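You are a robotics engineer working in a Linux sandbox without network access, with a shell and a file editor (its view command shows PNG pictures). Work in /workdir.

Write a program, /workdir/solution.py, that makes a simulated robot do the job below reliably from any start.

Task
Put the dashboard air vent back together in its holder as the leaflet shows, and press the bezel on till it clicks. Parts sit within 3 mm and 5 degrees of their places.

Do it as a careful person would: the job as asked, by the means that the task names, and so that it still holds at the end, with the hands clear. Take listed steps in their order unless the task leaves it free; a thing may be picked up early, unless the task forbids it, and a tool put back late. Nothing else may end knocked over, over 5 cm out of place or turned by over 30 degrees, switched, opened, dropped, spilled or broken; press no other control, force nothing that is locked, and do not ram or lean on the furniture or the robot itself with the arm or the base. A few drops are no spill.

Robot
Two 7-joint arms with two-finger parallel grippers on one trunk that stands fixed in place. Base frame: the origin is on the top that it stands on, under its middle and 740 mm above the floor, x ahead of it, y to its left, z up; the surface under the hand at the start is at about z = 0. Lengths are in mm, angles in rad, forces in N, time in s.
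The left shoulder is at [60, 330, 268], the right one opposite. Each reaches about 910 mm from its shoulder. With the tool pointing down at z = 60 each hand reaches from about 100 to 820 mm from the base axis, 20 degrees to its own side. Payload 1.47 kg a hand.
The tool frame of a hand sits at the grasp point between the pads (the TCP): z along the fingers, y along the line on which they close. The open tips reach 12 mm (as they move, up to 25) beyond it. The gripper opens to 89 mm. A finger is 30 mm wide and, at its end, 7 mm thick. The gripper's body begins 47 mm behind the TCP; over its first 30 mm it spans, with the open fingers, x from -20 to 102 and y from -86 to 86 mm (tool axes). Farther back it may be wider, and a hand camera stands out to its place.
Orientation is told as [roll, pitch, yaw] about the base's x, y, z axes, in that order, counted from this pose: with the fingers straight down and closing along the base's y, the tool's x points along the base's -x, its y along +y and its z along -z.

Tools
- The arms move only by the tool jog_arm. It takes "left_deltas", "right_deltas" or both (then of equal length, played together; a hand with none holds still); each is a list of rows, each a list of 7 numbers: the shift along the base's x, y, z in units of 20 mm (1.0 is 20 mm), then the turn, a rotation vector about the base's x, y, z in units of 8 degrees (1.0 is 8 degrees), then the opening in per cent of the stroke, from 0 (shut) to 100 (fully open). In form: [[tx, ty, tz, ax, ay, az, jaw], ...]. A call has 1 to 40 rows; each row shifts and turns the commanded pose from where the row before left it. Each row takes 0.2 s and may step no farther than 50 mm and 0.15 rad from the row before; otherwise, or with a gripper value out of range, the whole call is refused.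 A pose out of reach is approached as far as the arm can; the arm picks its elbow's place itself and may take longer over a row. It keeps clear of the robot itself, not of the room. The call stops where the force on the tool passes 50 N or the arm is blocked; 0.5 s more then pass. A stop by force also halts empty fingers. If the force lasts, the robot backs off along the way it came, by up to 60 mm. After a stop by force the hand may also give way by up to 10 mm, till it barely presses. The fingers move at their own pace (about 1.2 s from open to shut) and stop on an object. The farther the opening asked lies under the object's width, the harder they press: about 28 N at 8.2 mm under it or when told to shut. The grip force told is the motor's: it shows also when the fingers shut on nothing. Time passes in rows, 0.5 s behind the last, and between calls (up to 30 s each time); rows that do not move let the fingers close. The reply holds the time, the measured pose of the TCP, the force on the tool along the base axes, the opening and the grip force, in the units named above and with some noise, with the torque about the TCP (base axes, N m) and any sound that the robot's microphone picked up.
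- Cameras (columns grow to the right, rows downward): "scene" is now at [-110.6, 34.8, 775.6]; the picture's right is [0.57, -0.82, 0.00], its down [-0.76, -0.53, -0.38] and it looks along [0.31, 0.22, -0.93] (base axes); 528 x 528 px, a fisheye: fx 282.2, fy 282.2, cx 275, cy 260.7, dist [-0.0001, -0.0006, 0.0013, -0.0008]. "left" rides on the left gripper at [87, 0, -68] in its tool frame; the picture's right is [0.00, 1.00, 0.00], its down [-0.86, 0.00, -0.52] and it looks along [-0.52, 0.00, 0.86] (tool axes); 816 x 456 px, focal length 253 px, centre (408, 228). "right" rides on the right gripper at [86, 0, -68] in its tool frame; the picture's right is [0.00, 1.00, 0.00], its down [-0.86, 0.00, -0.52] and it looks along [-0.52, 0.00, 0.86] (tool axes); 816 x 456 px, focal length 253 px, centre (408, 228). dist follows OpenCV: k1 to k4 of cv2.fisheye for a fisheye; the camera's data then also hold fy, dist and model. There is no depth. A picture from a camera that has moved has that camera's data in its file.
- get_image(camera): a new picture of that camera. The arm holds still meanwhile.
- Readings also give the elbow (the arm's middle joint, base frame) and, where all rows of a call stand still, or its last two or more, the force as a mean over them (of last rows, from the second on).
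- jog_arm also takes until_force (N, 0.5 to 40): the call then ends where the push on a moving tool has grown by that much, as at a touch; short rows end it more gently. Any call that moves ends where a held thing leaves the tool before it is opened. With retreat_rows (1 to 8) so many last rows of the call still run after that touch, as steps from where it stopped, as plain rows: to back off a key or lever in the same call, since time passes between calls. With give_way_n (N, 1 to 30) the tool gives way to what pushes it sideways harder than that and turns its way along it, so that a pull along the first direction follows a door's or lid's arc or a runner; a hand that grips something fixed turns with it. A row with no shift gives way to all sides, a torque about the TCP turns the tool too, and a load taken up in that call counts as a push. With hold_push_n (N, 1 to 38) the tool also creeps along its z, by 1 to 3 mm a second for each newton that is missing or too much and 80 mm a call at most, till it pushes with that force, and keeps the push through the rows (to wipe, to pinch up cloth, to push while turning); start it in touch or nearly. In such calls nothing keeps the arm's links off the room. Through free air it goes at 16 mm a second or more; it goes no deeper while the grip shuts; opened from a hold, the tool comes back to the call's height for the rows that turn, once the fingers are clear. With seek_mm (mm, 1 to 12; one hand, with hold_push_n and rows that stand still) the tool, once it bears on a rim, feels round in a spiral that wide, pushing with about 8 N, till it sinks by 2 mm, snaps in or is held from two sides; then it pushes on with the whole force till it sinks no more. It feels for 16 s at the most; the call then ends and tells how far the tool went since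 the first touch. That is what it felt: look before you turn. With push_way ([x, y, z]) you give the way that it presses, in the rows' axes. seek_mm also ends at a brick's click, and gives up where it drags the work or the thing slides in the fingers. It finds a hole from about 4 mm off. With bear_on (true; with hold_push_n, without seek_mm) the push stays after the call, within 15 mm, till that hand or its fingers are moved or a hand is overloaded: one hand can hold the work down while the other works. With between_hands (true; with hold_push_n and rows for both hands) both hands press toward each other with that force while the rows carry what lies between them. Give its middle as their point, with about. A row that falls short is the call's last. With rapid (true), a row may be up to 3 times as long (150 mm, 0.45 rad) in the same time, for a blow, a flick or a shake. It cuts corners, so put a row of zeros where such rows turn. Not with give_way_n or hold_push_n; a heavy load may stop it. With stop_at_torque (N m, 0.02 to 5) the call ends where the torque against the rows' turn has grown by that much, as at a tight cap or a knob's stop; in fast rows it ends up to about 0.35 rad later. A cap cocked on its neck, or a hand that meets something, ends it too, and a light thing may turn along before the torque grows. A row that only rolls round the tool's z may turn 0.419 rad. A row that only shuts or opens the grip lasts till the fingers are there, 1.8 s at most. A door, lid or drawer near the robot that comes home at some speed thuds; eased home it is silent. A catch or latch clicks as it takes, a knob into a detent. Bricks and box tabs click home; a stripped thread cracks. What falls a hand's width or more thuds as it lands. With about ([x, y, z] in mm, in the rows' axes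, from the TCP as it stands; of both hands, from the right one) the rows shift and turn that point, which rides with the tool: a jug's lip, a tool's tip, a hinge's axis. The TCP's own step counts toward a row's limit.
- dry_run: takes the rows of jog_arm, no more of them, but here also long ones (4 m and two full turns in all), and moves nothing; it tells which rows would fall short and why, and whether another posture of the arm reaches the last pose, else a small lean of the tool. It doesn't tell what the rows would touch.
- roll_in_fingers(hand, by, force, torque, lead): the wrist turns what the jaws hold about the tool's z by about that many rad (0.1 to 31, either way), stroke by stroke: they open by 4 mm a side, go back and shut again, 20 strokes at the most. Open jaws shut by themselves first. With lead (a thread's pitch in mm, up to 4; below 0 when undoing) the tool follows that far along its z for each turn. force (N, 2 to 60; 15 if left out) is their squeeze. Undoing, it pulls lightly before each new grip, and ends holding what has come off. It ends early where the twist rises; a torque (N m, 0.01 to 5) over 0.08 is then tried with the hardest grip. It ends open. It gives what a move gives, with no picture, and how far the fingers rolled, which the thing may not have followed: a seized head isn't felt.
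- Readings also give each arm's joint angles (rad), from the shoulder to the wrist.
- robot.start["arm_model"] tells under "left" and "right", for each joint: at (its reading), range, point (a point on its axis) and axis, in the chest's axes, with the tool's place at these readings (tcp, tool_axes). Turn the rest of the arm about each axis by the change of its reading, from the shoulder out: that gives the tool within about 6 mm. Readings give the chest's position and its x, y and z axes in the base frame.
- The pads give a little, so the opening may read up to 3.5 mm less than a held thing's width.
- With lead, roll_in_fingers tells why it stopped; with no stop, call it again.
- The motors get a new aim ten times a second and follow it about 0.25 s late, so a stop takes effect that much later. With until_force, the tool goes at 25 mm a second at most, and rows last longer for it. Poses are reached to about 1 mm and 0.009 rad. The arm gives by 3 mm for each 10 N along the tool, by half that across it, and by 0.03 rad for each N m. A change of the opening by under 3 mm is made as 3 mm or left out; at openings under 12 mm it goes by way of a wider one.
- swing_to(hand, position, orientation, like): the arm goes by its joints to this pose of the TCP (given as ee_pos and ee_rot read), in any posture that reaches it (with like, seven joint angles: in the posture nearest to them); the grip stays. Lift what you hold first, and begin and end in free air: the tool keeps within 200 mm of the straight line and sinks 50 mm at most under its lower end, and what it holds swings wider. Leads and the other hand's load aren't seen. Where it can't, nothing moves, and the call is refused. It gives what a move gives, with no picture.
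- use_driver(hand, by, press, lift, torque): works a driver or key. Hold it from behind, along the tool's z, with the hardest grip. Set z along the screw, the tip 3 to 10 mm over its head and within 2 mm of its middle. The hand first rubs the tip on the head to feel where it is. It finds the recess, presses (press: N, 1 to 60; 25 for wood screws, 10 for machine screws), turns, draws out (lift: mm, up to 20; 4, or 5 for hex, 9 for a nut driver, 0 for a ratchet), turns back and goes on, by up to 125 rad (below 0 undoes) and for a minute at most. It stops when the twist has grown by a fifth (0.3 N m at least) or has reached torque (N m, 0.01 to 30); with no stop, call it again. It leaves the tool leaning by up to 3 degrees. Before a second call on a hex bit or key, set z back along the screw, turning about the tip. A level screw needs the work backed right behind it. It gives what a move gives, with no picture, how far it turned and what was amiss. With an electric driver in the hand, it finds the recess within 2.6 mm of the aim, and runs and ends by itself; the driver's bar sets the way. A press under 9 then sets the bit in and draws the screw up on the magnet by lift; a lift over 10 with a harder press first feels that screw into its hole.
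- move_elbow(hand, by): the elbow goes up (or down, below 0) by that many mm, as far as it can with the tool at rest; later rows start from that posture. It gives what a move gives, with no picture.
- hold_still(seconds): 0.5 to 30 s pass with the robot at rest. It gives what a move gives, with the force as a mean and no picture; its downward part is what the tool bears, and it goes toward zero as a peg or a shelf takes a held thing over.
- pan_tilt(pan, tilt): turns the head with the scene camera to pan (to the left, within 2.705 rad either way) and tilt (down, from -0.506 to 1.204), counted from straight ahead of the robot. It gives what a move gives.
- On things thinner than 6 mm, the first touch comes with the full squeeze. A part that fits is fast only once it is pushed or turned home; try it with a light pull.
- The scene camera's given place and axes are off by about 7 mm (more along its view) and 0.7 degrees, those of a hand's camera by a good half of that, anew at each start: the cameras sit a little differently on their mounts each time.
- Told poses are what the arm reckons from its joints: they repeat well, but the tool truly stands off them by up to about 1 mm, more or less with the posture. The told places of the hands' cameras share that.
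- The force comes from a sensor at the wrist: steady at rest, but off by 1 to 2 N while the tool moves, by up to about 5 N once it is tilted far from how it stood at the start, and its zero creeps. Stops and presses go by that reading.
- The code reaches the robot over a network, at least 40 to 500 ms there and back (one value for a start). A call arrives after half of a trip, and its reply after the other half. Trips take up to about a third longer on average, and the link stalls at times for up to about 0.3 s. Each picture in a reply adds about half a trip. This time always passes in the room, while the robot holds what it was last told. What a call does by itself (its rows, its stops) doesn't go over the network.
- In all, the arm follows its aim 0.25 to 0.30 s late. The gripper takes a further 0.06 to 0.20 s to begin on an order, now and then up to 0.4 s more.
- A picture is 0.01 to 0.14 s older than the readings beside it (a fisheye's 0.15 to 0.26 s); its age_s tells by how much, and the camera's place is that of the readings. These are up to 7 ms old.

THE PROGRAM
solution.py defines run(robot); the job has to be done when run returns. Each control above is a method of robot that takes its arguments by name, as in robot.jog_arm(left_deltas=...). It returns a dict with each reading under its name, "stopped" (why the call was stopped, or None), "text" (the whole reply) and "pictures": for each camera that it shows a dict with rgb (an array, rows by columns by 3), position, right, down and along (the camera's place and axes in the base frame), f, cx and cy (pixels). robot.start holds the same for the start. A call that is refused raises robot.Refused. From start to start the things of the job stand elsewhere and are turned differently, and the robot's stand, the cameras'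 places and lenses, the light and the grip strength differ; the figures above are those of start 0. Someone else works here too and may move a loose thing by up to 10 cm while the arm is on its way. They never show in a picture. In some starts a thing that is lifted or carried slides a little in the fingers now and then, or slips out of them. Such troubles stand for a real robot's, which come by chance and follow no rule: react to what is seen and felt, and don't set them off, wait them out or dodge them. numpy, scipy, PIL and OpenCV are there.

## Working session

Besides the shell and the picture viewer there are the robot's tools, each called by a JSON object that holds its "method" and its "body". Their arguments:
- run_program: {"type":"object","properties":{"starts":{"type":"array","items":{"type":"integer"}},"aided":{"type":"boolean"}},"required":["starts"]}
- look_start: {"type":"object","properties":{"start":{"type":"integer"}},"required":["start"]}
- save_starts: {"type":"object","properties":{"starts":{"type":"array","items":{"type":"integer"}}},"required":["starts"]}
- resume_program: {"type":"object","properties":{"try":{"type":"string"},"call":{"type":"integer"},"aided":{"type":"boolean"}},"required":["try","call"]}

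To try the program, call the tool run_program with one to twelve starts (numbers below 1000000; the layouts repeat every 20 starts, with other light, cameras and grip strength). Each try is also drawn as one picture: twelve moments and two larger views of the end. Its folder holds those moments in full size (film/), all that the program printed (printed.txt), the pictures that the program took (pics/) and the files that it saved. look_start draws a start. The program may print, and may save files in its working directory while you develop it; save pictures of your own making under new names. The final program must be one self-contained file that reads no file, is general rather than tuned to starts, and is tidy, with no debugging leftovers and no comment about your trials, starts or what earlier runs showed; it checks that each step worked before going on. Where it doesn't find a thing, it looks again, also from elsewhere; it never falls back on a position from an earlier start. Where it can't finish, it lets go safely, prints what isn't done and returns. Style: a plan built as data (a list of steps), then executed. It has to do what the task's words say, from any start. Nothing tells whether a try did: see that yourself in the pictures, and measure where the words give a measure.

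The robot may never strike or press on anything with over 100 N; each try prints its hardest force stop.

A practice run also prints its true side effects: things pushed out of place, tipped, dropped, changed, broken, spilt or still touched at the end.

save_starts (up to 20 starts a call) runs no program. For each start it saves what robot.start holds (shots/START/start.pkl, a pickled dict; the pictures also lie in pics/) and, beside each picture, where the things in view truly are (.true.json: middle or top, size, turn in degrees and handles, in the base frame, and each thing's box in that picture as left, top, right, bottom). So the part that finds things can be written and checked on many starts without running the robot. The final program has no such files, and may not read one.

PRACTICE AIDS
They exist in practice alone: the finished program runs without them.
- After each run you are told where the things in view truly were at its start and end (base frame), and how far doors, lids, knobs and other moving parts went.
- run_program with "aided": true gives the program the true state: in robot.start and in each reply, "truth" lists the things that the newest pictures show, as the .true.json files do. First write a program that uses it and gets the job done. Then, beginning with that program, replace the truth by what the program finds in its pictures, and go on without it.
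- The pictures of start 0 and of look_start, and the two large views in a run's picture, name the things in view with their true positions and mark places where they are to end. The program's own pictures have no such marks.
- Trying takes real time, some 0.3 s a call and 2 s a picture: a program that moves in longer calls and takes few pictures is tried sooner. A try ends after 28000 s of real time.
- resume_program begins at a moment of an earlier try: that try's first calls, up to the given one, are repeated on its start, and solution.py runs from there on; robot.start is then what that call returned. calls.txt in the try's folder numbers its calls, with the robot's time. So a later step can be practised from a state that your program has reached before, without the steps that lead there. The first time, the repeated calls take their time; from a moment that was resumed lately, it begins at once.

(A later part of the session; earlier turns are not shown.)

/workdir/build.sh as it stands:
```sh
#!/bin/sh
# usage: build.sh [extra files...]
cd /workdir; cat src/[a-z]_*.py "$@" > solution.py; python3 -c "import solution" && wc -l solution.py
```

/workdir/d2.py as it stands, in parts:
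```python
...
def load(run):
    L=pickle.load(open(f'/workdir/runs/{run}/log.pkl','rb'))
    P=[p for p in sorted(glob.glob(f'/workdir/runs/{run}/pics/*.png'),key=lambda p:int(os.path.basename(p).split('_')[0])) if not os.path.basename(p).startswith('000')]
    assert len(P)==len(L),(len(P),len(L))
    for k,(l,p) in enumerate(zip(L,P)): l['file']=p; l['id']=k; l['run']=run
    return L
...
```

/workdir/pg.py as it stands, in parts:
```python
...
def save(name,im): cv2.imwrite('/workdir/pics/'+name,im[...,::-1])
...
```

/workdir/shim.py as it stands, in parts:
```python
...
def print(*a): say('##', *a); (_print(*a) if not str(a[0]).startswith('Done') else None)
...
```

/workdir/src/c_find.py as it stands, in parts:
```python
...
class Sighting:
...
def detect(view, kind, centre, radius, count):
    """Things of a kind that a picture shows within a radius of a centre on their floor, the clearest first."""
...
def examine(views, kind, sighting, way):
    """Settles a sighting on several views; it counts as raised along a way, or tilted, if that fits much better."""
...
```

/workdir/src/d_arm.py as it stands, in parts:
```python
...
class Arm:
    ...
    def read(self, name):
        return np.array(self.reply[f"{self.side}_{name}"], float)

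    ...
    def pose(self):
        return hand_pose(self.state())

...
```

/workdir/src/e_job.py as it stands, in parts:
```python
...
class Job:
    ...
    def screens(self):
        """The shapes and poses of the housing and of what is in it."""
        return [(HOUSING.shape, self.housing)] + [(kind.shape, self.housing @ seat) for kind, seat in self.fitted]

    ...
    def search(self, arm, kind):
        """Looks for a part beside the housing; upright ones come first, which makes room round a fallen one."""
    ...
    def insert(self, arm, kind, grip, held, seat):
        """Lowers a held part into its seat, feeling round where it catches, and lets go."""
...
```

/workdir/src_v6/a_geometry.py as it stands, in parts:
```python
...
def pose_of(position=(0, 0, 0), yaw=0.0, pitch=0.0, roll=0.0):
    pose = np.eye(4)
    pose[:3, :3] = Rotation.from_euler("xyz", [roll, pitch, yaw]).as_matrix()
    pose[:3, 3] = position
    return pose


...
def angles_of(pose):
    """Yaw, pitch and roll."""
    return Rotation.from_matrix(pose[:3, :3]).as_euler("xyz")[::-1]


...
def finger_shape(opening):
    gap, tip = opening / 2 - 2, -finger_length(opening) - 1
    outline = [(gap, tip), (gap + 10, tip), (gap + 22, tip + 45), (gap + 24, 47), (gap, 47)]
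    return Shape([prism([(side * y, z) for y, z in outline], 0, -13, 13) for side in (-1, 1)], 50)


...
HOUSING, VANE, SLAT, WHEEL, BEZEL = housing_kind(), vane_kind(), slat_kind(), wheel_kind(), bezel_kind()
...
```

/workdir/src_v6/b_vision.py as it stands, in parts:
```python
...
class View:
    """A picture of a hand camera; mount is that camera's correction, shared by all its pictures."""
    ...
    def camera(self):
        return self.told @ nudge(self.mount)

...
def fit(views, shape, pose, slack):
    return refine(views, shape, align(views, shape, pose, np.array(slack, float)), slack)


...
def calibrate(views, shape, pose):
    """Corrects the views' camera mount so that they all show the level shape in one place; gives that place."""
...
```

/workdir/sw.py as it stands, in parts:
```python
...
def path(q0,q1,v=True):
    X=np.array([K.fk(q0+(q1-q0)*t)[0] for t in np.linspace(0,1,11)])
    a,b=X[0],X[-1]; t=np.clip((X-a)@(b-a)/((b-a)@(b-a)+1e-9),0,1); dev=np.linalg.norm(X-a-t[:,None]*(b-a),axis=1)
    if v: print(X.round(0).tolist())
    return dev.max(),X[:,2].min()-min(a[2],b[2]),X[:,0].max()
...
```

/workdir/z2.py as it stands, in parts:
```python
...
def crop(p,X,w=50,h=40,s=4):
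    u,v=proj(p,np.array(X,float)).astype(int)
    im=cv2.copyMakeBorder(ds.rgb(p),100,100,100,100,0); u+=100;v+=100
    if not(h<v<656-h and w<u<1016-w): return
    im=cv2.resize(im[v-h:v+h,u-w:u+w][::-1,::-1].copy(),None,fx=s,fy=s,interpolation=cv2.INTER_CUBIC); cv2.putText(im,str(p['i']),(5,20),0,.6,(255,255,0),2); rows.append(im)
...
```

```bash
cd /workdir; cp solution.py solution_035.py; cp -r src src_v7; ls runs/035_start100 runs/035_start100/pics | head -20; ls runs/035_start100/pics | wc -l; grep -c get_image runs/035_start100/calls.txt; ls runs/035_start100/pics | tail -60 | tr '\n' ' '; cat runs/035_start100/pics/$(ls runs/035_start100/pics | grep json | tail -1)
```

```text
runs/035_start100:
calls.txt
film
film.png
pics
printed.txt
solution.py

runs/035_start100/pics:
000_left.json
000_left.png
000_right.json
000_right.png
000_scene.json
000_scene.png
008_right.json
008_right.png
011_right.json
011_right.png
014_right.json
214
104
355_right.json 355_right.png 359_left.json 359_left.png 361_left.json 361_left.png 367_left.json 367_left.png 370_left.json 370_left.png 373_left.json 373_left.png 376_left.json 376_left.png 381_right.json 381_right.png 383_right.json 383_right.png 388_right.json 388_right.png 390_right.json 390_right.png 392_right.json 392_right.png 395_right.json 395_right.png 398_right.json 398_right.png 401_right.json 401_right.png 403_right.json 403_right.png 407_right.json 407_right.png 414_right.json 414_right.png 422_right.json 422_right.png 424_right.json 424_right.png 429_right.json 429_right.png 431_right.json 431_right.png 433_right.json 433_right.png 436_right.json 436_right.png 438_right.json 438_right.png 441_right.json 441_right.png 445_right.json 445_right.png 453_right.json 453_right.png 460_right.json 460_right.png 462_right.json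 462_right.png {"position": [249.8, 237.5, 203.5], "right": [1.0, -0.0025, 0.0027], "down": [-0.0036, -0.857, 0.5154], "along": [0.001, -0.5154, -0.857], "f": 252.6, "cx": 408.0, "cy": 228.0, "age_s": 0.032}
```

View /workdir/runs/035_start100/film.png

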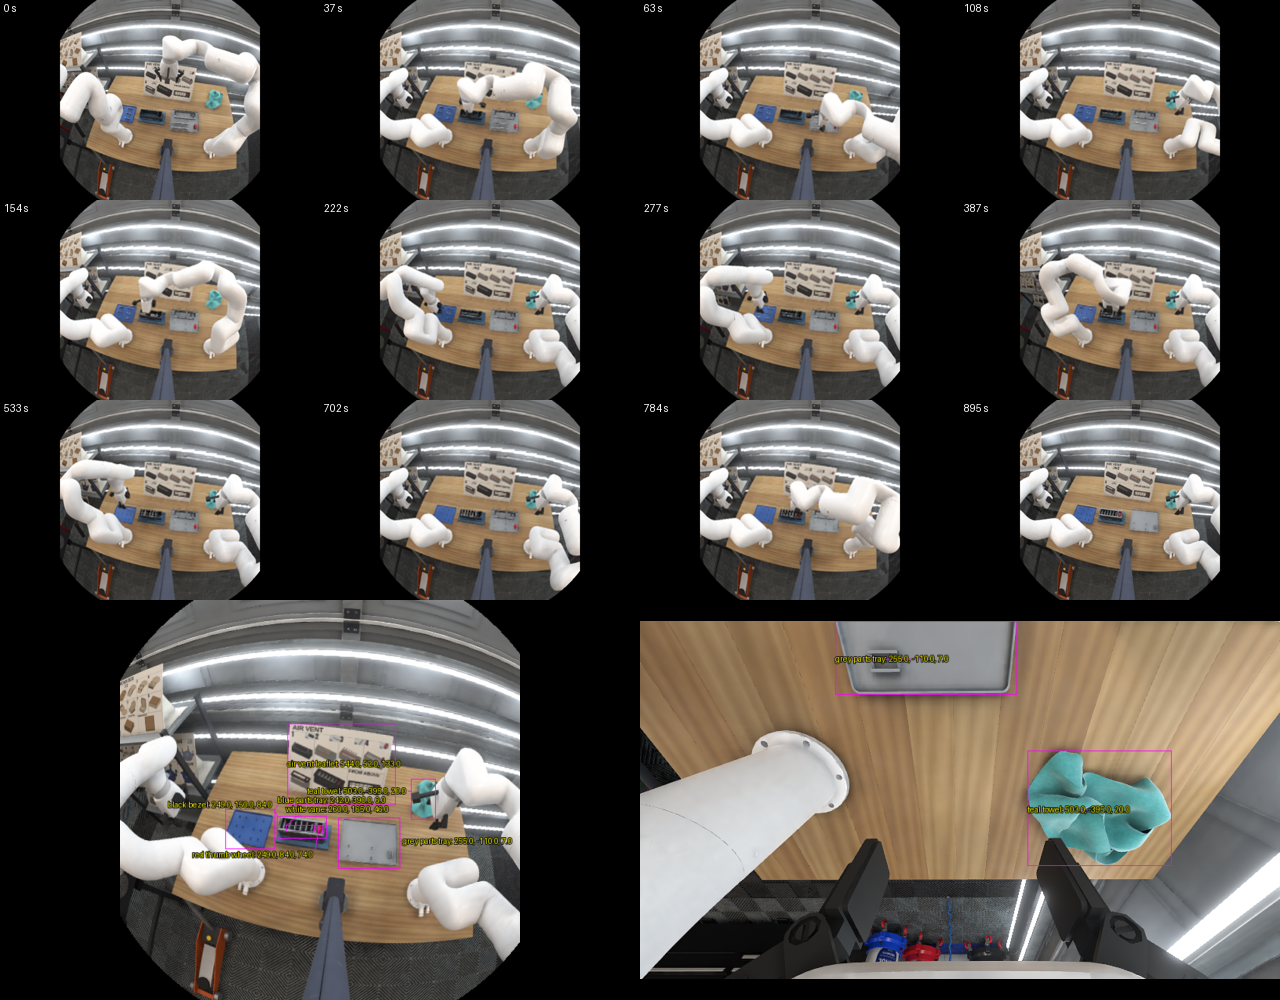

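```bash
cd /workdir; cat > margins.py <<'E'
"""supports of true sightings, by stage and kind"""
import sys,re,glob,collections,numpy as np
S=collections.defaultdict(list); F=collections.defaultdict(list)
for f in sorted(sum((glob.glob('runs/%s*/out.txt'%a) for a in sys.argv[1:]),[])):
    for l in open(f):
        m=re.search(r'(examine|fit pick|fit see_held|fit see_housing) \[.*?\] (vane|slat|thumb wheel|bezel|housing)(?: moved \[.*?\])? \[(.*?)\] y\S+ p\S+ r\S+ s(\S+) \| true \[(.*?)\] y\S+ t(\S+)',l)
        if not m: continue
        p=np.array(m[3].split(),float); t=np.array(m[5].split(','),float)
        ok=np.linalg.norm((p-t)[:2])<6 and (abs(p[2]-t[2])<8 or m[2]=='housing')
        key=(m[1],m[2],'high' if p[2]>35 else 'low')
        (S if ok else F)[key].append(float(m[4]))
for k in sorted(S): 
    v=np.sort(S[k]); print(k,len(v),'lowest',v[:6],'median',np.median(v),'| false',len(F[k]),np.sort(F[k])[::-1][:5])
E
python3 margins.py 018 027 031 032 033 034; ./build.sh shim.py
```

```text
('examine', 'bezel', 'high') 19 lowest [0.55 0.57 0.58 0.58 0.61 0.63] median 0.66 | false 10 [0.43 0.41 0.4  0.39 0.38]
('examine', 'bezel', 'low') 27 lowest [0.58 0.61 0.61 0.61 0.61 0.61] median 0.64 | false 0 []
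('examine', 'slat', 'high') 108 lowest [0.68 0.68 0.71 0.71 0.72 0.73] median 0.83 | false 171 [0.67 0.64 0.63 0.61 0.6 ]
('examine', 'slat', 'low') 220 lowest [0.68 0.7  0.71 0.72 0.72 0.73] median 0.85 | false 7 [0.76 0.69 0.59 0.56 0.46]
('examine', 'thumb wheel', 'high') 24 lowest [0.58 0.59 0.6  0.62 0.65 0.66] median 0.69 | false 48 [0.44 0.43 0.43 0.43 0.43]
('examine', 'thumb wheel', 'low') 65 lowest [0.49 0.57 0.59 0.6  0.6  0.61] median 0.7 | false 1 [0.24]
('examine', 'vane', 'high') 52 lowest [0.27 0.44 0.79 0.8  0.82 0.84] median 0.895 | false 133 [0.66 0.58 0.57 0.57 0.55]
('examine', 'vane', 'low') 112 lowest [0.76 0.81 0.82 0.82 0.83 0.83] median 0.92 | false 3 [0.62 0.55 0.42]
('fit pick', 'bezel', 'low') 24 lowest [0.55 0.6  0.61 0.61 0.61 0.62] median 0.67 | false 0 []
('fit pick', 'slat', 'high') 1 lowest [0.92] median 0.92 | false 2 [0.26 0.11]
('fit pick', 'slat', 'low') 99 lowest [0.55 0.57 0.6  0.61 0.62 0.62] median 0.74 | false 1 [0.74]
('fit pick', 'thumb wheel', 'low') 55 lowest [0.45 0.55 0.56 0.58 0.59 0.59] median 0.73 | false 0 []
('fit pick', 'vane', 'low') 68 lowest [0.66 0.69 0.69 0.69 0.69 0.7 ] median 0.8 | false 0 []
('fit see_held', 'bezel', 'high') 19 lowest [0.58 0.61 0.63 0.64 0.64 0.65] median 0.73 | false 0 []
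('fit see_held', 'slat', 'high') 107 lowest [0.33 0.38 0.39 0.4  0.41 0.41] median 0.57 | false 1 [0.8]
('fit see_held', 'thumb wheel', 'high') 24 lowest [0.44 0.57 0.58 0.6  0.61 0.61] median 0.705 | false 0 []
('fit see_held', 'vane', 'high') 50 lowest [0.41 0.51 0.51 0.51 0.52 0.53] median 0.67 | false 0 []
('fit see_housing', 'housing', 'low') 553 lowest [0.55 0.58 0.59 0.6  0.61 0.62] median 0.79 | false 0 []
1204 solution.py
```

{"method": "run_program", "body": {"starts": [100,116,119], "aided": true}}

```text
start 100: the program ran to its end; ended at 731 s after 346 calls; force stops 0; side effects: none; picture: runs/036_start100/film.png
truly, at the start (base frame, mm): silver slat middle [205.0, 432.0, 15.0], turned -90.0 degrees; silver slat middle [250.0, 432.0, 15.0], turned -90.0 degrees; silver slat middle [295.0, 432.0, 15.0], turned -90.0 degrees; silver slat middle [205.0, 348.0, 15.0], turned -90.0 degrees; silver slat middle [250.0, 348.0, 15.0], turned -90.0 degrees; silver slat middle [295.0, 348.0, 15.0], turned -90.0 degrees; white vane middle [187.0, -76.0, 15.0], turned -90.0 degrees; white vane middle [227.0, -76.0, 15.0], turned -90.0 degrees; red thumb wheel middle [209.0, -194.0, 22.0], turned -90.0 degrees; black bezel middle [301.0, -110.0, 11.0], turned -90.0 degrees; air vent leaflet middle [544.0, 52.0, 133.0], turned -93.0 degrees; vent housing middle [250.0, 150.0, 51.0], turned -90.0 degrees; vent holder middle [250.0, 150.0, 19.0], turned -90.0 degrees; grey parts tray middle [255.0, -110.0, 7.0], turned -90.0 degrees
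truly, at the end (base frame, mm): silver slat middle [249.0, 216.0, 70.0], turned 180.0 degrees; silver slat middle [249.0, 112.0, 70.0], turned 180.0 degrees; silver slat middle [248.0, 133.0, 70.0], turned 180.0 degrees; silver slat middle [249.0, 175.0, 70.0], turned 180.0 degrees; silver slat middle [249.0, 196.0, 70.0], turned 180.0 degrees; silver slat middle [249.0, 153.0, 70.0], turned -180.0 degrees; white vane middle [260.0, 164.0, 46.0], turned -90.0 degrees; white vane middle [239.0, 164.0, 46.0], turned -90.0 degrees; red thumb wheel middle [249.0, 83.0, 74.0], turned -90.0 degrees; black bezel middle [249.0, 149.0, 84.0], turned -90.0 degrees; grey parts tray middle [255.0, -110.0, 7.0], turned -90.0 degrees; blue parts tray middle [246.0, 390.0, 6.0], turned -91.0 degrees; teal towel middle [503.0, -395.0, 20.0], its own corners [[523.0, -391.0, 1.0], [573.0, -454.0, 1.0], [517.0, -434.0, 51.0], [436.0, -300.0, 1.0]], 29% lying open; air vent leaflet middle [544.0, 52.0, 133.0], turned -93.0 degrees

start 116: the program ran to its end; ended at 579 s after 368 calls; force stops 0; side effects: none; picture: runs/036_start116/film.png
truly, at the start (base frame, mm): silver slat middle [155.0, 532.0, 15.0], turned -90.0 degrees; silver slat middle [200.0, 532.0, 15.0], turned -90.0 degrees; silver slat middle [245.0, 532.0, 15.0], turned -90.0 degrees; silver slat middle [155.0, 448.0, 15.0], turned -90.0 degrees; silver slat middle [200.0, 448.0, 15.0], turned -90.0 degrees; silver slat middle [245.0, 448.0, 15.0], turned -90.0 degrees; white vane middle [138.0, -18.0, 15.0], turned -67.0 degrees; white vane middle [175.0, -2.0, 15.0], turned -67.0 degrees; red thumb wheel middle [204.0, -118.0, 22.0], turned -67.0 degrees; black bezel middle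 [256.0, -5.0, 11.0], turned -67.0 degrees; air vent leaflet middle [512.0, 170.0, 133.0], turned -87.0 degrees; grey parts tray middle [214.0, -23.0, 7.0], turned -67.0 degrees; vent housing middle [200.0, 250.0, 51.0], turned -90.0 degrees; blue parts tray middle [200.0, 490.0, 6.0], turned -90.0 degrees; vent holder middle [200.0, 250.0, 19.0], turned -90.0 degrees
truly, at the end (base frame, mm): silver slat middle [199.0, 234.0, 70.0], turned -180.0 degrees; silver slat middle [199.0, 213.0, 70.0], turned -180.0 degrees; silver slat middle [200.0, 296.0, 70.0], turned -180.0 degrees; silver slat middle [199.0, 276.0, 70.0], turned -180.0 degrees; silver slat middle [200.0, 317.0, 70.0], turned -180.0 degrees; silver slat middle [200.0, 254.0, 70.0], turned -180.0 degrees; white vane middle [188.0, 265.0, 46.0], turned -90.0 degrees; white vane middle [210.0, 265.0, 46.0], turned -90.0 degrees; red thumb wheel middle [200.0, 184.0, 74.0], turned -90.0 degrees; black bezel middle [200.0, 250.0, 84.0], turned -90.0 degrees; blue parts tray middle [200.0, 490.0, 6.0], turned -90.0 degrees; teal towel middle [453.0, -295.0, 20.0], its own corners [[473.0, -291.0, 1.0], [523.0, -354.0, 1.0], [467.0, -334.0, 51.0], [386.0, -200.0, 1.0]], 29% lying open; grey parts tray middle [215.0, -23.0, 7.0], turned -67.0 degrees; vent housing middle [200.0, 250.0, 51.0], turned -90.0 degrees; vent holder middle [200.0, 250.0, 19.0], turned -90.0 degrees
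Trying again, as the part slipped out of the fingers

start 119: the program ran to its end; ended at 628 s after 386 calls; force stops 0; side effects: none; picture: runs/036_start119/film.png
truly, at the start (base frame, mm): silver slat middle [150.0, 542.0, 15.0], turned -95.0 degrees; silver slat middle [195.0, 539.0, 15.0], turned -95.0 degrees; silver slat middle [239.0, 535.0, 15.0], turned -95.0 degrees; silver slat middle [143.0, 459.0, 15.0], turned -95.0 degrees; silver slat middle [188.0, 455.0, 15.0], turned -95.0 degrees; silver slat middle [233.0, 452.0, 15.0], turned -95.0 degrees; white vane middle [137.0, 24.0, 15.0], turned -90.0 degrees; white vane middle [177.0, 24.0, 15.0], turned -90.0 degrees; red thumb wheel middle [159.0, -94.0, 22.0], turned -90.0 degrees; black bezel middle [251.0, -10.0, 11.0], turned -90.0 degrees; grey parts tray middle [205.0, -10.0, 7.0], turned -90.0 degrees; air vent leaflet middle [486.0, 320.0, 133.0], turned -81.0 degrees; blue parts tray middle [191.0, 497.0, 6.0], turned -95.0 degrees; vent housing middle [200.0, 250.0, 51.0], turned -90.0 degrees; garage door section middle [777.0, 139.0, 427.0], turned to -0.0 degrees (shut 0.0, open 95.0); vent holder middle [200.0, 250.0, 19.0], turned -90.0 degrees
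truly, at the end (base frame, mm): silver slat middle [199.0, 296.0, 70.0], turned -180.0 degrees; silver slat middle [200.0, 212.0, 70.0], turned 180.0 degrees; silver slat middle [200.0, 233.0, 70.0], turned 180.0 degrees; silver slat middle [199.0, 254.0, 70.0], turned -180.0 degrees; silver slat middle [199.0, 317.0, 70.0], turned -180.0 degrees; silver slat middle [199.0, 275.0, 70.0], turned -180.0 degrees; white vane middle [211.0, 264.0, 46.0], turned -90.0 degrees; white vane middle [189.0, 264.0, 46.0], turned -90.0 degrees; red thumb wheel middle [199.0, 184.0, 74.0], turned -90.0 degrees; black bezel middle [200.0, 249.0, 84.0], turned -90.0 degrees; blue parts tray middle [189.0, 497.0, 6.0], turned -94.0 degrees; teal towel middle [453.0, -295.0, 20.0], its own corners [[473.0, -291.0, 1.0], [523.0, -354.0, 1.0], [467.0, -334.0, 51.0], [386.0, -200.0, 1.0]], 29% lying open; grey parts tray middle [205.0, -10.0, 7.0], turned -90.0 degrees; vent housing middle [200.0, 249.0, 51.0], turned -90.0 degrees; vent holder middle [200.0, 250.0, 19.0], turned -90.0 degrees; air vent leaflet middle [486.0, 320.0, 133.0], turned -81.0 degrees
truly, parts that move: garage door section turns from 0 (shut) to 95 (open) degrees: -0 at the start, -0 to -0 on the way, -0 at the end
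Trying again, as the part slipped out of the fingers
Trying again, as the part slipped out of the fingers
```

```bash
cd /workdir; cat > off.py <<'E'
"""offline views of an unaided run"""
import json,glob,numpy as np,importlib.util,sys
from PIL import Image
spec=importlib.util.spec_from_file_location('S',sys.argv[2] if len(sys.argv)>2 and sys.argv[2].endswith('.py') else 'solution_035.py'); S=importlib.util.module_from_spec(spec); sys.modules['S']=S; spec.loader.exec_module(S)
np.set_printoptions(precision=1,suppress=True,linewidth=200)
CAM=np.eye(4); CAM[:3,:3]=np.array([[0,1,0],[.86,0,.52],[.52,0,-.86]]).T; CAM[:3,:3]=S.Rotation.from_matrix(CAM[:3,:3]).as_matrix(); CAM[:3,3]=(-86,0,68)
def names(run,side): return [f[:-5] for f in sorted(glob.glob(f'runs/{run}/pics/*_{side}.json'))][1:]
def view(n,mount,opening=88.7):
    d=json.load(open(n+'.json')); d['rgb']=np.array(Image.open(n+'.png').convert('RGB'))
    v=S.View(d,mount,np.eye(4),opening); v.hand_pose=v.told@np.linalg.inv(CAM); v.screens=[(S.finger_shape(opening),v.hand_pose)]; return v
def P(p): return '%s y%.1f p%.1f r%.1f'%(p[:3,3],*np.degrees(S.angles_of(p)))
def calib(run,housing):
    mount=np.zeros(6); N=names(run,'right'); vs=[view(n,mount) for n in N[1:5]]
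    h=S.calibrate(vs,S.HOUSING.shape,housing); return mount,h,N
E
python3 - <<'E'
import sys; sys.argv=['x']; sys.path.insert(0,'/workdir')
from off import *
for run,h in (('035_start119',(200,250)),('035_start116',(200,250)),('035_start100',(250,150))):
    m,H,N=calib(run,S.pose_of((*h,0),-np.pi/2)); print(run,m*[1,1,1,57,57,57],H is not None and P(H))
    sel=N[-16:] if '119' in run else N[5:16] if '116' in run else N[-34:-6]
    for n in sel: print('  ',n[-9:],P(view(n,m).hand_pose))
E
```

```text
035_start119 [ 2.4 -3.   3.2  0.2  0.4 -0. ] [199.9 250.2   0. ] y-89.8 p0.0 r0.0
   334_right [198.4 183.9 146.1] y-179.6 p-0.0 r0.0
   341_right [181.1 179.5 135.1] y-164.4 p-0.0 r-0.1
   344_right [198.7 185.7 135.8] y-90.0 p0.3 r0.1
   349_right [209.  -19.  199.7] y-90.3 p-0.1 r-0.4
   351_right [232.2 -14.2 135. ] y-164.7 p0.0 r-0.1
   353_right [250.8  -8.  135. ] y-90.2 p-0.1 r-0.1
   358_right [251.   -8.7  55.4] y-90.3 p-0.2 r-0.1
   361_right [211.1 224.1 134.3] y-165.1 p-0.3 r0.0
   363_right [220.1 239.5 134.9] y-90.7 p0.1 r-0.3
   368_right [208.9 -18.2 200.5] y-89.7 p-0.2 r-0.0
   371_right [199.7  14.9 134.4] y-164.2 p-0.3 r-0.0
   373_right [219.   20.7 135.1] y-89.7 p-0.3 r-0.0
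   377_right [219.3   9.   55.2] y-89.8 p-0.3 r-0.0
   385_right [199.9 252.4 133. ] y-90.5 p-0.3 r0.1
   393_right [211.3 223.3 135.2] y-164.8 p-0.4 r-0.1
   395_right [220.9 238.3 135.4] y-90.2 p-0.1 r-0.0
035_start116 [-1.1  5.1  0.3  0.3  0.2 -0. ] [199.8 249.9   0. ] y-90.1 p0.0 r0.0
   027_right [210.2 -20.9 199.5] y-89.7 p0.1 r-0.1
   030_right [160.1 -14.9 133.8] y-141.2 p0.1 r0.1
   032_right [174.7  -2.8 134.4] y-66.7 p0.1 r0.0
   037_right [175.4  -2.7  67.2] y-66.8 p0.1 r-0.0
   047_right [205.5 263.5 134.8] y-89.8 p0.1 r14.7
   056_right [224.5 242.6 134.1] y-164.5 p-0.1 r-0.0
   058_right [231.3 257.2 134.7] y-89.9 p0.1 r0.0
   063_right [197.5 262.2  96.2] y-89.8 p0.9 r14.7
   068_right [224.1 243.4 135.5] y-164.4 p-0.2 r0.1
   070_right [230.7 257.7 134.8] y-89.8 p-0.0 r0.1
   076_right [211.7 -17.9 200.3] y-89.9 p0.1 r-0.2
035_start100 [-1.6  0.5 -2.   0.2 -0.   0.1] [249.8 150.2   0. ] y-90.0 p0.0 r0.0
   100_right [220.3 159.9 135.7] y-164.6 p-0.3 r0.0
   103_right [238.1 165.3 136.5] y-90.2 p-0.2 r0.2
   333_right [ 258.4 -120.5  200.3] y-90.2 p-0.2 r0.1
   336_right [ 188.2 -196.7  135.8] y172.7 p-0.1 r0.2
   338_right [ 205.5 -200.2  135.8] y-112.7 p-0.2 r-0.0
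   341_right [258.2  18.8 201. ] y-90.2 p-0.3 r0.3
   344_right [ 287.8 -251.   200.6] y-90.3 p-0.3 r0.3
   346_right [ 189.9 -199.   135.9] y-163.6 p-0.2 r0.2
   348_right [ 207.1 -193.1  135.6] y-89.0 p-0.3 r0.1
   352_right [268.  148.6 200.5] y-90.2 p-0.4 r0.3
   355_right [268.3 319.3 201.7] y-90.2 p-0.3 r0.1
   381_right [229.9  77.4 134.8] y-164.5 p0.2 r-0.3
   383_right [248.1  83.2 135.4] y-90.0 p0.3 r-0.3
   388_right [ 258.5 -118.3  200.3] y-90.0 p0.3 r-0.3
   390_right [ 187.  -195.8  135.4] y171.1 p0.4 r-0.1
   392_right [ 205.1 -198.6  134.8] y-114.4 p0.4 r-0.0
   395_right [258.2  20.8 200.8] y-89.9 p0.2 r-0.3
   398_right [ 288.3 -248.8  200.6] y-89.9 p0.2 r-0.3
   401_right [ 189.3 -198.5  135.1] y-163.3 p0.4 r-0.0
   403_right [ 207.2 -193.   135.6] y-89.1 p0.3 r-0.2
   407_right [ 216.  -193.7   80. ] y-178.2 p-8.3 r-0.1
   414_right [248.2  84.5 149.4] y-179.8 p0.1 r-0.4
   422_right [230.6  80.1 134.9] y-164.5 p0.1 r-0.0
   424_right [248.6  85.8 135.3] y-90.0 p-0.0 r0.1
   429_right [ 259.  -118.3  200.1] y-90.1 p0.1 r0.1
   431_right [ 280.9 -114.3  135.2] y-164.5 p0.2 r0.3
   433_right [ 299.6 -108.9  134.9] y-90.2 p0.2 r0.3
   436_right [258.4  21.  200.5] y-90.2 p0.2 r0.3
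```

```bash
cd /workdir; python3 - <<'E'
import sys; sys.argv=['x']; sys.path.insert(0,'/workdir')
from off import *
run='035_start100'; m,H,N=calib(run,S.pose_of((250,150,0),-np.pi/2)); g=lambda k,o=88.7: view(f'runs/{run}/pics/{k:03d}_right',m,o)
for a,b,kind,c in ((336,338,S.WHEEL,(209,-194)),(346,348,S.WHEEL,(209,-194)),(390,392,S.WHEEL,(209,-194)),(401,403,S.WHEEL,(209,-194)),(431,433,S.BEZEL,(301,-110)),(438,441,S.BEZEL,(301,-110))):
    vs=[g(a),g(b)]
    for r in S.detect(vs[-1],kind,(*c,4),18,2):
        s=S.examine(vs,kind,r,vs[-1].camera()[:3,3]-r.pose[:3,3]); print(a,kind.name,'rough',P(r.pose),'%.2f'%r.support,'->',P(s.pose),'%.2f'%s.support)
run='035_start116'; m,H,N=calib(run,S.pose_of((200,250,0),-np.pi/2))
for a,b in ((56,58),(68,70)):
    vs=[g(a),g(b)]; H2,sup=S.fit(vs,S.HOUSING.shape,H,(3,3,0,0,0,.02)); print('housing',P(H2),sup)
    for v in vs: v.screens.append((S.HOUSING.shape,H2))
    seat=S.pose_of((-15,11,50)); s=S.examine(vs,S.VANE,S.Sighting(H2@seat,0,S.VANE.rests[0]),np.array([0,0,1])); print(a,P(s.pose),s.support,'seat',P(H2@seat))
ims=[Image.open(f'runs/035_start116/pics/{k:03d}_right.png').crop((258,40,558,340)).resize((600,600),Image.LANCZOS) for k in (58,70)]+[Image.open(f'runs/035_start119/pics/{k:03d}_right.png').crop((180,0,636,456)).resize((600,600),Image.LANCZOS) for k in (349,368)]
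o=Image.new('RGB',(1200,1200)); [o.paste(im,(600*(i%2),600*(i//2))) for i,im in enumerate(ims)]; o.save('pics/a.png')
E
```

```text
336 thumb wheel rough [ 208.1 -192.5   20.1] y105.1 p59.9 r13.2 0.53 -> [ 207.7 -197.1   18.7] y118.9 p57.4 r25.0 0.34
346 thumb wheel rough [ 208. -194.   22.] y87.6 p0.0 r0.0 0.56 -> [ 208.3 -193.8   22. ] y90.5 p0.0 r0.0 0.57
390 thumb wheel rough [ 208.  -192.4   19.8] y109.7 p58.2 r-21.9 0.54 -> [ 207.1 -195.4   15.1] y102.9 p56.5 r-27.6 0.37
401 thumb wheel rough [ 208.3 -194.    22. ] y94.4 p0.0 r0.0 0.54 -> [ 208.2 -193.8   22. ] y91.2 p0.0 r0.0 0.58
431 bezel rough [ 300.4 -109.8   11. ] y-89.2 p0.0 r0.0 0.53 -> [ 301.1 -109.6   11. ] y-89.8 p0.0 r0.0 0.57
438 bezel rough [ 300.2 -110.    11. ] y-89.2 p0.0 r0.0 0.55 -> [ 301.1 -109.9   11. ] y-89.8 p0.0 r0.0 0.58
housing [200.  250.1   0. ] y-90.0 p0.0 r0.0 0.7366647950589557
56 [210.2 263.   50.8] y-90.1 p0.9 r-8.5 0.8692185007974481 seat [211.  265.1  50. ] y-90.0 p0.0 r0.0
housing [200.5 250.9   0. ] y-90.0 p0.0 r0.0 0.7959754052543321
68 [210.4 264.7  49.7] y-90.1 p-0.3 r-6.9 0.8963317384370016 seat [211.5 265.9  50. ] y-90.0 p0.0 r0.0
```

View /workdir/pics/a.png

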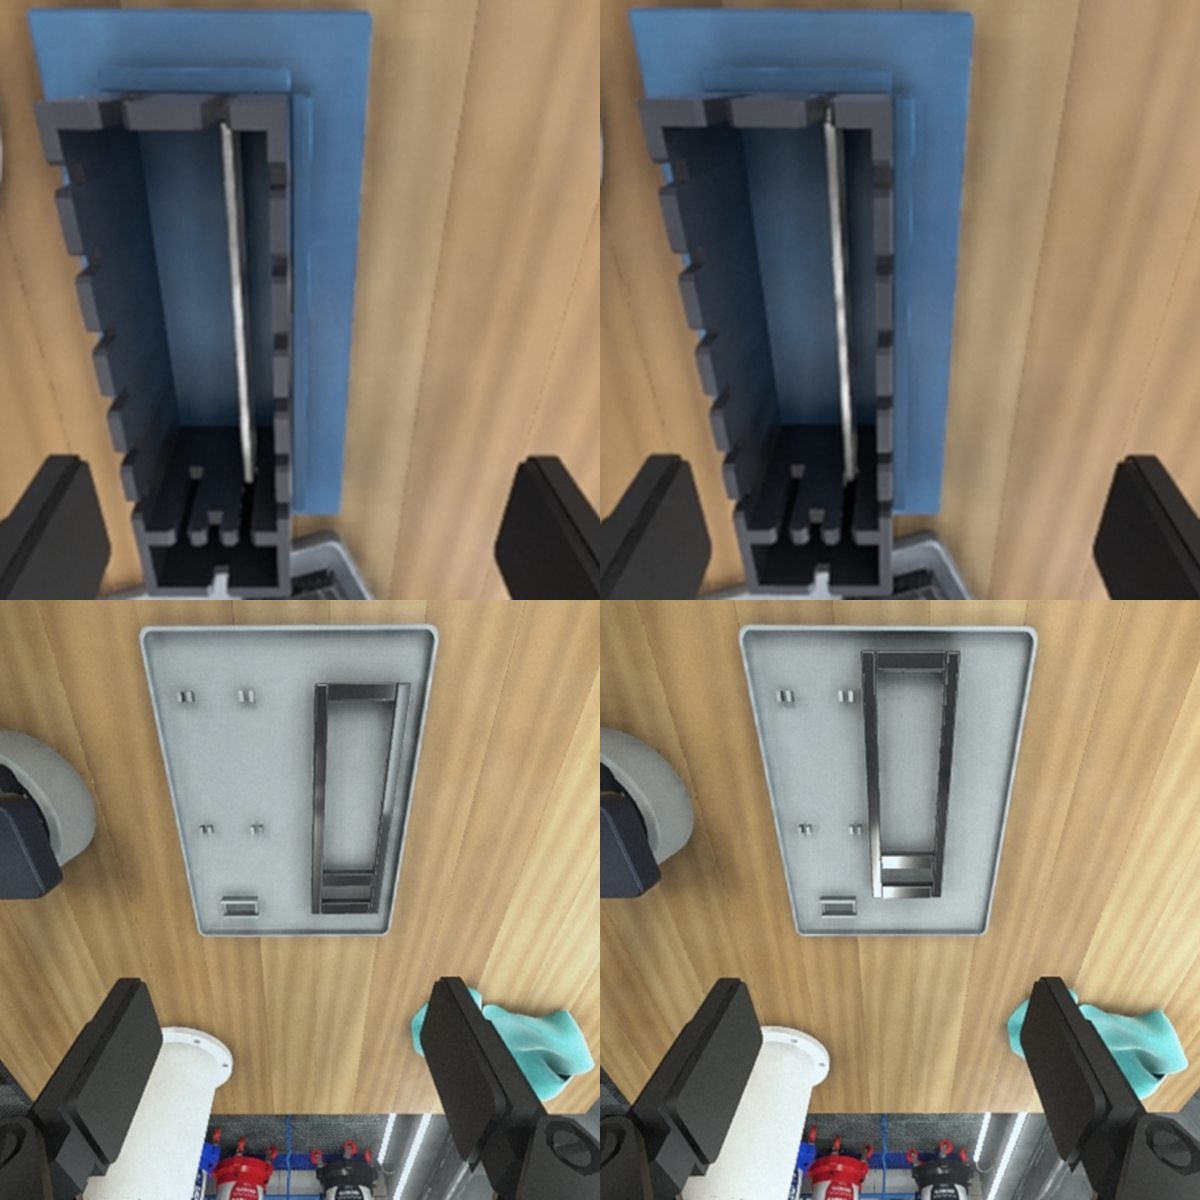

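```bash
cd /workdir; python3 - <<'E'
import re,glob,collections,numpy as np,pickle
C=collections.Counter(); odd=[]
for f in sorted(glob.glob('runs/0[123]*/out.txt')):
    L=open(f).read()
    for l in L.split('\n'):
        m=re.search(r'examine \[.*?\] (vane|slat) \[(.*?)\] y\S+ p(\S+) r(\S+) s(\S+) \| true \[(.*?)\] y\S+ t(\S+)',l)
        if not m: continue
        p=np.array(m[2].split(),float); t=np.array(m[6].split(','),float)
        if t[2]>40 and np.linalg.norm((p-t)[:2])<5 and float(m[5])>0.55:
            C[m[1],m[7]]+=1
            if abs(float(m[4]))>2.5 or (m[7] not in('0','None')): odd.append((f[5:17],l[:150]))
print(sorted(C.items()))
for o in odd: print(*o)
E=collections.Counter()
for f in sorted(glob.glob('runs/0[123]*/out.txt')):
    l=[x for x in open(f) if ' END ' in x]
    if l:
        for n,c,t in eval(l[0].split('END')[1]):
            if c[2]>40: E[n,t]+=1
print(sorted(E.items(),key=str))
E
```

```text
[(('slat', '0'), 168), (('slat', '1'), 1), (('vane', '0'), 80)]
016_start10/  551.7   examine [78, 79] slat [248.6 176.1  74. ] y-0.0 p0.0 r0.0 s0.85 | true [250.0, 176.0, 70.0] y180.0 t1
036_start116   72.3   examine [10, 11] vane [209.5 264.4  50.5] y-90.1 p0.2 r-8.1 s0.94 | true [210.0, 265.0, 46.0] y-90.0 t0
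[((' slat', 0), 184), ((' slat', 81), 1), ((' vane', 0), 87), ((' vane', 25), 1), ((' vane', 36), 1), ((' vane', 43), 1), (('aflet', 0), 8), (('bezel', 0), 29), (('using', 0), 8), (('wheel', 105), 2), (('wheel', 135), 4), (('wheel', 15), 26), (('wheel', 45), 2)]
```

```bash
cd /workdir; grep -E "wheel|bezel|see_held|calibrate|detect [0-9]+ housing" runs/036_start100/out.txt | cut -c1-175; python3 - <<'E'
import re,glob,collections,numpy as np
S=collections.defaultdict(list)
for f in sorted(glob.glob('runs/03[1-9]*/out.txt')+glob.glob('runs/018*/out.txt')):
    for l in open(f):
        m=re.search(r'detect \d+ (vane|slat|thumb wheel|bezel|housing) \[(.*?)\] y\S+ p\S+ r\S+ s([\d.]+).*\| true \[(.*?)\]',l)
        if m:
            p=np.array(m[2].split(),float); t=np.array(m[4].split(','),float)
            S[m[1],bool(np.linalg.norm((p-t)[:2])<8)].append(float(m[3]))
for k in sorted(S):
    v=np.sort(S[k]); print(k,len(v),v[:6] if k[1] else v[::-1][:6],np.median(v))
E
```

```text
  13.4   detect 0 housing [250.9 152.3  -3.1] y-89.9 p0.0 r0.0 s0.54 | true [250.0, 150.0, 51.0] y-90.0 t0
  18.6   detect 1 housing [251.5 148.3  -2.8] y-89.8 p0.0 r0.0 s0.73 | true [250.0, 150.0, 51.0] y-90.0 t0
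  35.2   calibrate 4 [-1.5  0.6 -2.   0.2 -0.1  0.2] [249.8 150.    0. ] y-90.1 p0.0 r0.0
  80.4   fit see_held [10] vane moved [ 0.5 -0.2 -0. ] [261.4 165.6 116.8] y89.8 p-0.0 r-15.0 s0.58 | true [262.0, 165.0, 113.0] y-90.0 t15
 145.5   fit see_held [17] vane moved [ 0.6 -0.4 -0. ] [238.6 165.6 115.9] y90.0 p0.0 r14.8 s0.45 | true [237.0, 165.0, 112.0] y-90.0 t15
 188.1   calibrate 4 [-2.2  0.7  1.9 -0.3 -0.2 -0.1] [248.8 148.4   0. ] y-90.2 p0.0 r0.0
 230.2   fit see_held [28] slat moved [-0.  -0.5 -0. ] [248.2 109.8 115.7] y-0.3 p-0.2 r-14.8 s0.79 | true [249.0, 110.0, 112.0] y180.0 t15
 293.6   fit see_held [35] slat moved [ 0.  -0.6  0. ] [248.6 215.5 116. ] y-0.3 p0.1 r14.8 s0.81 | true [249.0, 218.0, 112.0] y180.0 t15
 356.1   fit see_held [42] slat moved [-0.  -0.5 -0. ] [247.4 132.7 116.2] y-0.2 p-0.2 r-15.0 s0.68 | true [247.0, 133.0, 112.0] y180.0 t15
 418.6   fit see_held [49] slat moved [ 0.  -0.3 -0. ] [248.9 195.3 116.8] y0.1 p-0.2 r15.1 s0.68 | true [249.0, 198.0, 113.0] y-180.0 t15
 486.9   fit see_held [56] slat moved [-0.  -0.7  0. ] [248.3 154.  116.3] y-0.2 p0.3 r-14.9 s0.74 | true [248.0, 154.0, 112.0] y180.0 t15
 554.6   fit see_held [63] slat moved [-0.  -0.3  0. ] [249.3 172.7 116.2] y-0.3 p0.1 r14.8 s0.60 | true [249.0, 175.0, 112.0] y180.0 t14
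 583.9   detect 66 thumb wheel [ 206.7 -200.    12.5] y-105.5 p59.8 r-13.5 s0.59; [ 217.  -177.    54.6] y100.0 p55.6 r-30.0 s0.49; [ 196.1 -220.7   -7.1] y74.2 p59.8 r-13.8 s
 599.4   detect 68 thumb wheel [ 208.1 -194.4   22. ] y88.6 p0.0 r0.0 s0.53 | true [209.0, -194.0, 22.0] y-90.0 t6
 599.4   examine [67, 68] thumb wheel [ 208.4 -193.9   22. ] y90.2 p0.0 r0.0 s0.60 | true [209.0, -194.0, 22.0] y-90.0 t6
 611.2   fit pick [69] thumb wheel moved [-0.2  0.1  0. ] [ 208.3 -194.1   22. ] y91.0 p0.0 r0.0 s0.65 | true [209.0, -194.0, 22.0] y-90.0 t6
 623.5   fit see_held [70] thumb wheel moved [-0.3  0.   0.9] [248.7  82.4 118. ] y89.2 p-0.3 r0.1 s0.90 | true [248.0, 82.0, 116.0] y-91.0 t3
 640.6   examine [71, 72] thumb wheel [248.   85.2  74. ] y-90.7 p0.0 r0.0 s0.62 | true [249.0, 85.0, 74.0] y-90.0 t15
 640.6 ## Done: lay in the thumb wheel
 653.7   detect 73 bezel [ 300.  -109.8   11. ] y-90.2 p0.0 r0.0 s0.68 | true [301.0, -110.0, 11.0] y-90.0 t0
 662.9   detect 75 bezel [ 300.6 -109.8   11. ] y-89.3 p0.0 r0.0 s0.55 | true [301.0, -110.0, 11.0] y-90.0 t0
 662.9   examine [74, 75] bezel [ 301.4 -109.8   11. ] y-90.0 p0.0 r0.0 s0.59 | true [301.0, -110.0, 11.0] y-90.0 t0
 672.3   fit pick [76] bezel moved [ 0.2 -0.1  0. ] [ 301.3 -110.    11. ] y-89.9 p0.0 r0.0 s0.62 | true [301.0, -110.0, 11.0] y-90.0 t0
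 686.8   fit see_held [77] bezel moved [ 1.3  0.3 -1.3] [249.  149.6 114.2] y-90.8 p-0.4 r-0.5 s0.54 | true [249.0, 151.0, 116.0] y-91.0 t0
 704.1   examine [78, 79] bezel [249.  151.2  85. ] y-90.0 p0.0 r0.0 s0.52 | true [249.0, 151.0, 85.0] y-90.0 t0
 704.1 ## Done: lay the bezel on, its small window over the wheel
 726.8 ## Done: press the bezel on till it clicks
 731.0 END [(' slat', [249.0, 216.0, 70.0], 0), (' slat', [249.0, 112.0, 70.0], 0), (' slat', [248.0, 133.0, 70.0], 0), (' slat', [249.0, 175.0, 70.0], 0), (' slat', [249.0, 1
('bezel', False) 3 [0.66 0.46 0.43] 0.46
('bezel', True) 53 [0.5  0.53 0.53 0.54 0.54 0.55] 0.62
('housing', True) 31 [0.54 0.54 0.59 0.65 0.66 0.69] 0.75
('slat', False) 31 [0.66 0.64 0.56 0.56 0.54 0.54] 0.41
('slat', True) 259 [0.54 0.56 0.57 0.57 0.58 0.62] 0.85
('thumb wheel', False) 11 [0.93 0.92 0.9  0.88 0.88 0.87] 0.87
('thumb wheel', True) 131 [0.48 0.51 0.51 0.51 0.52 0.53] 0.73
('vane', False) 80 [1.   1.   1.   1.   0.85 0.85] 0.58
('vane', True) 168 [0.51 0.63 0.64 0.66 0.69 0.69] 0.95
```

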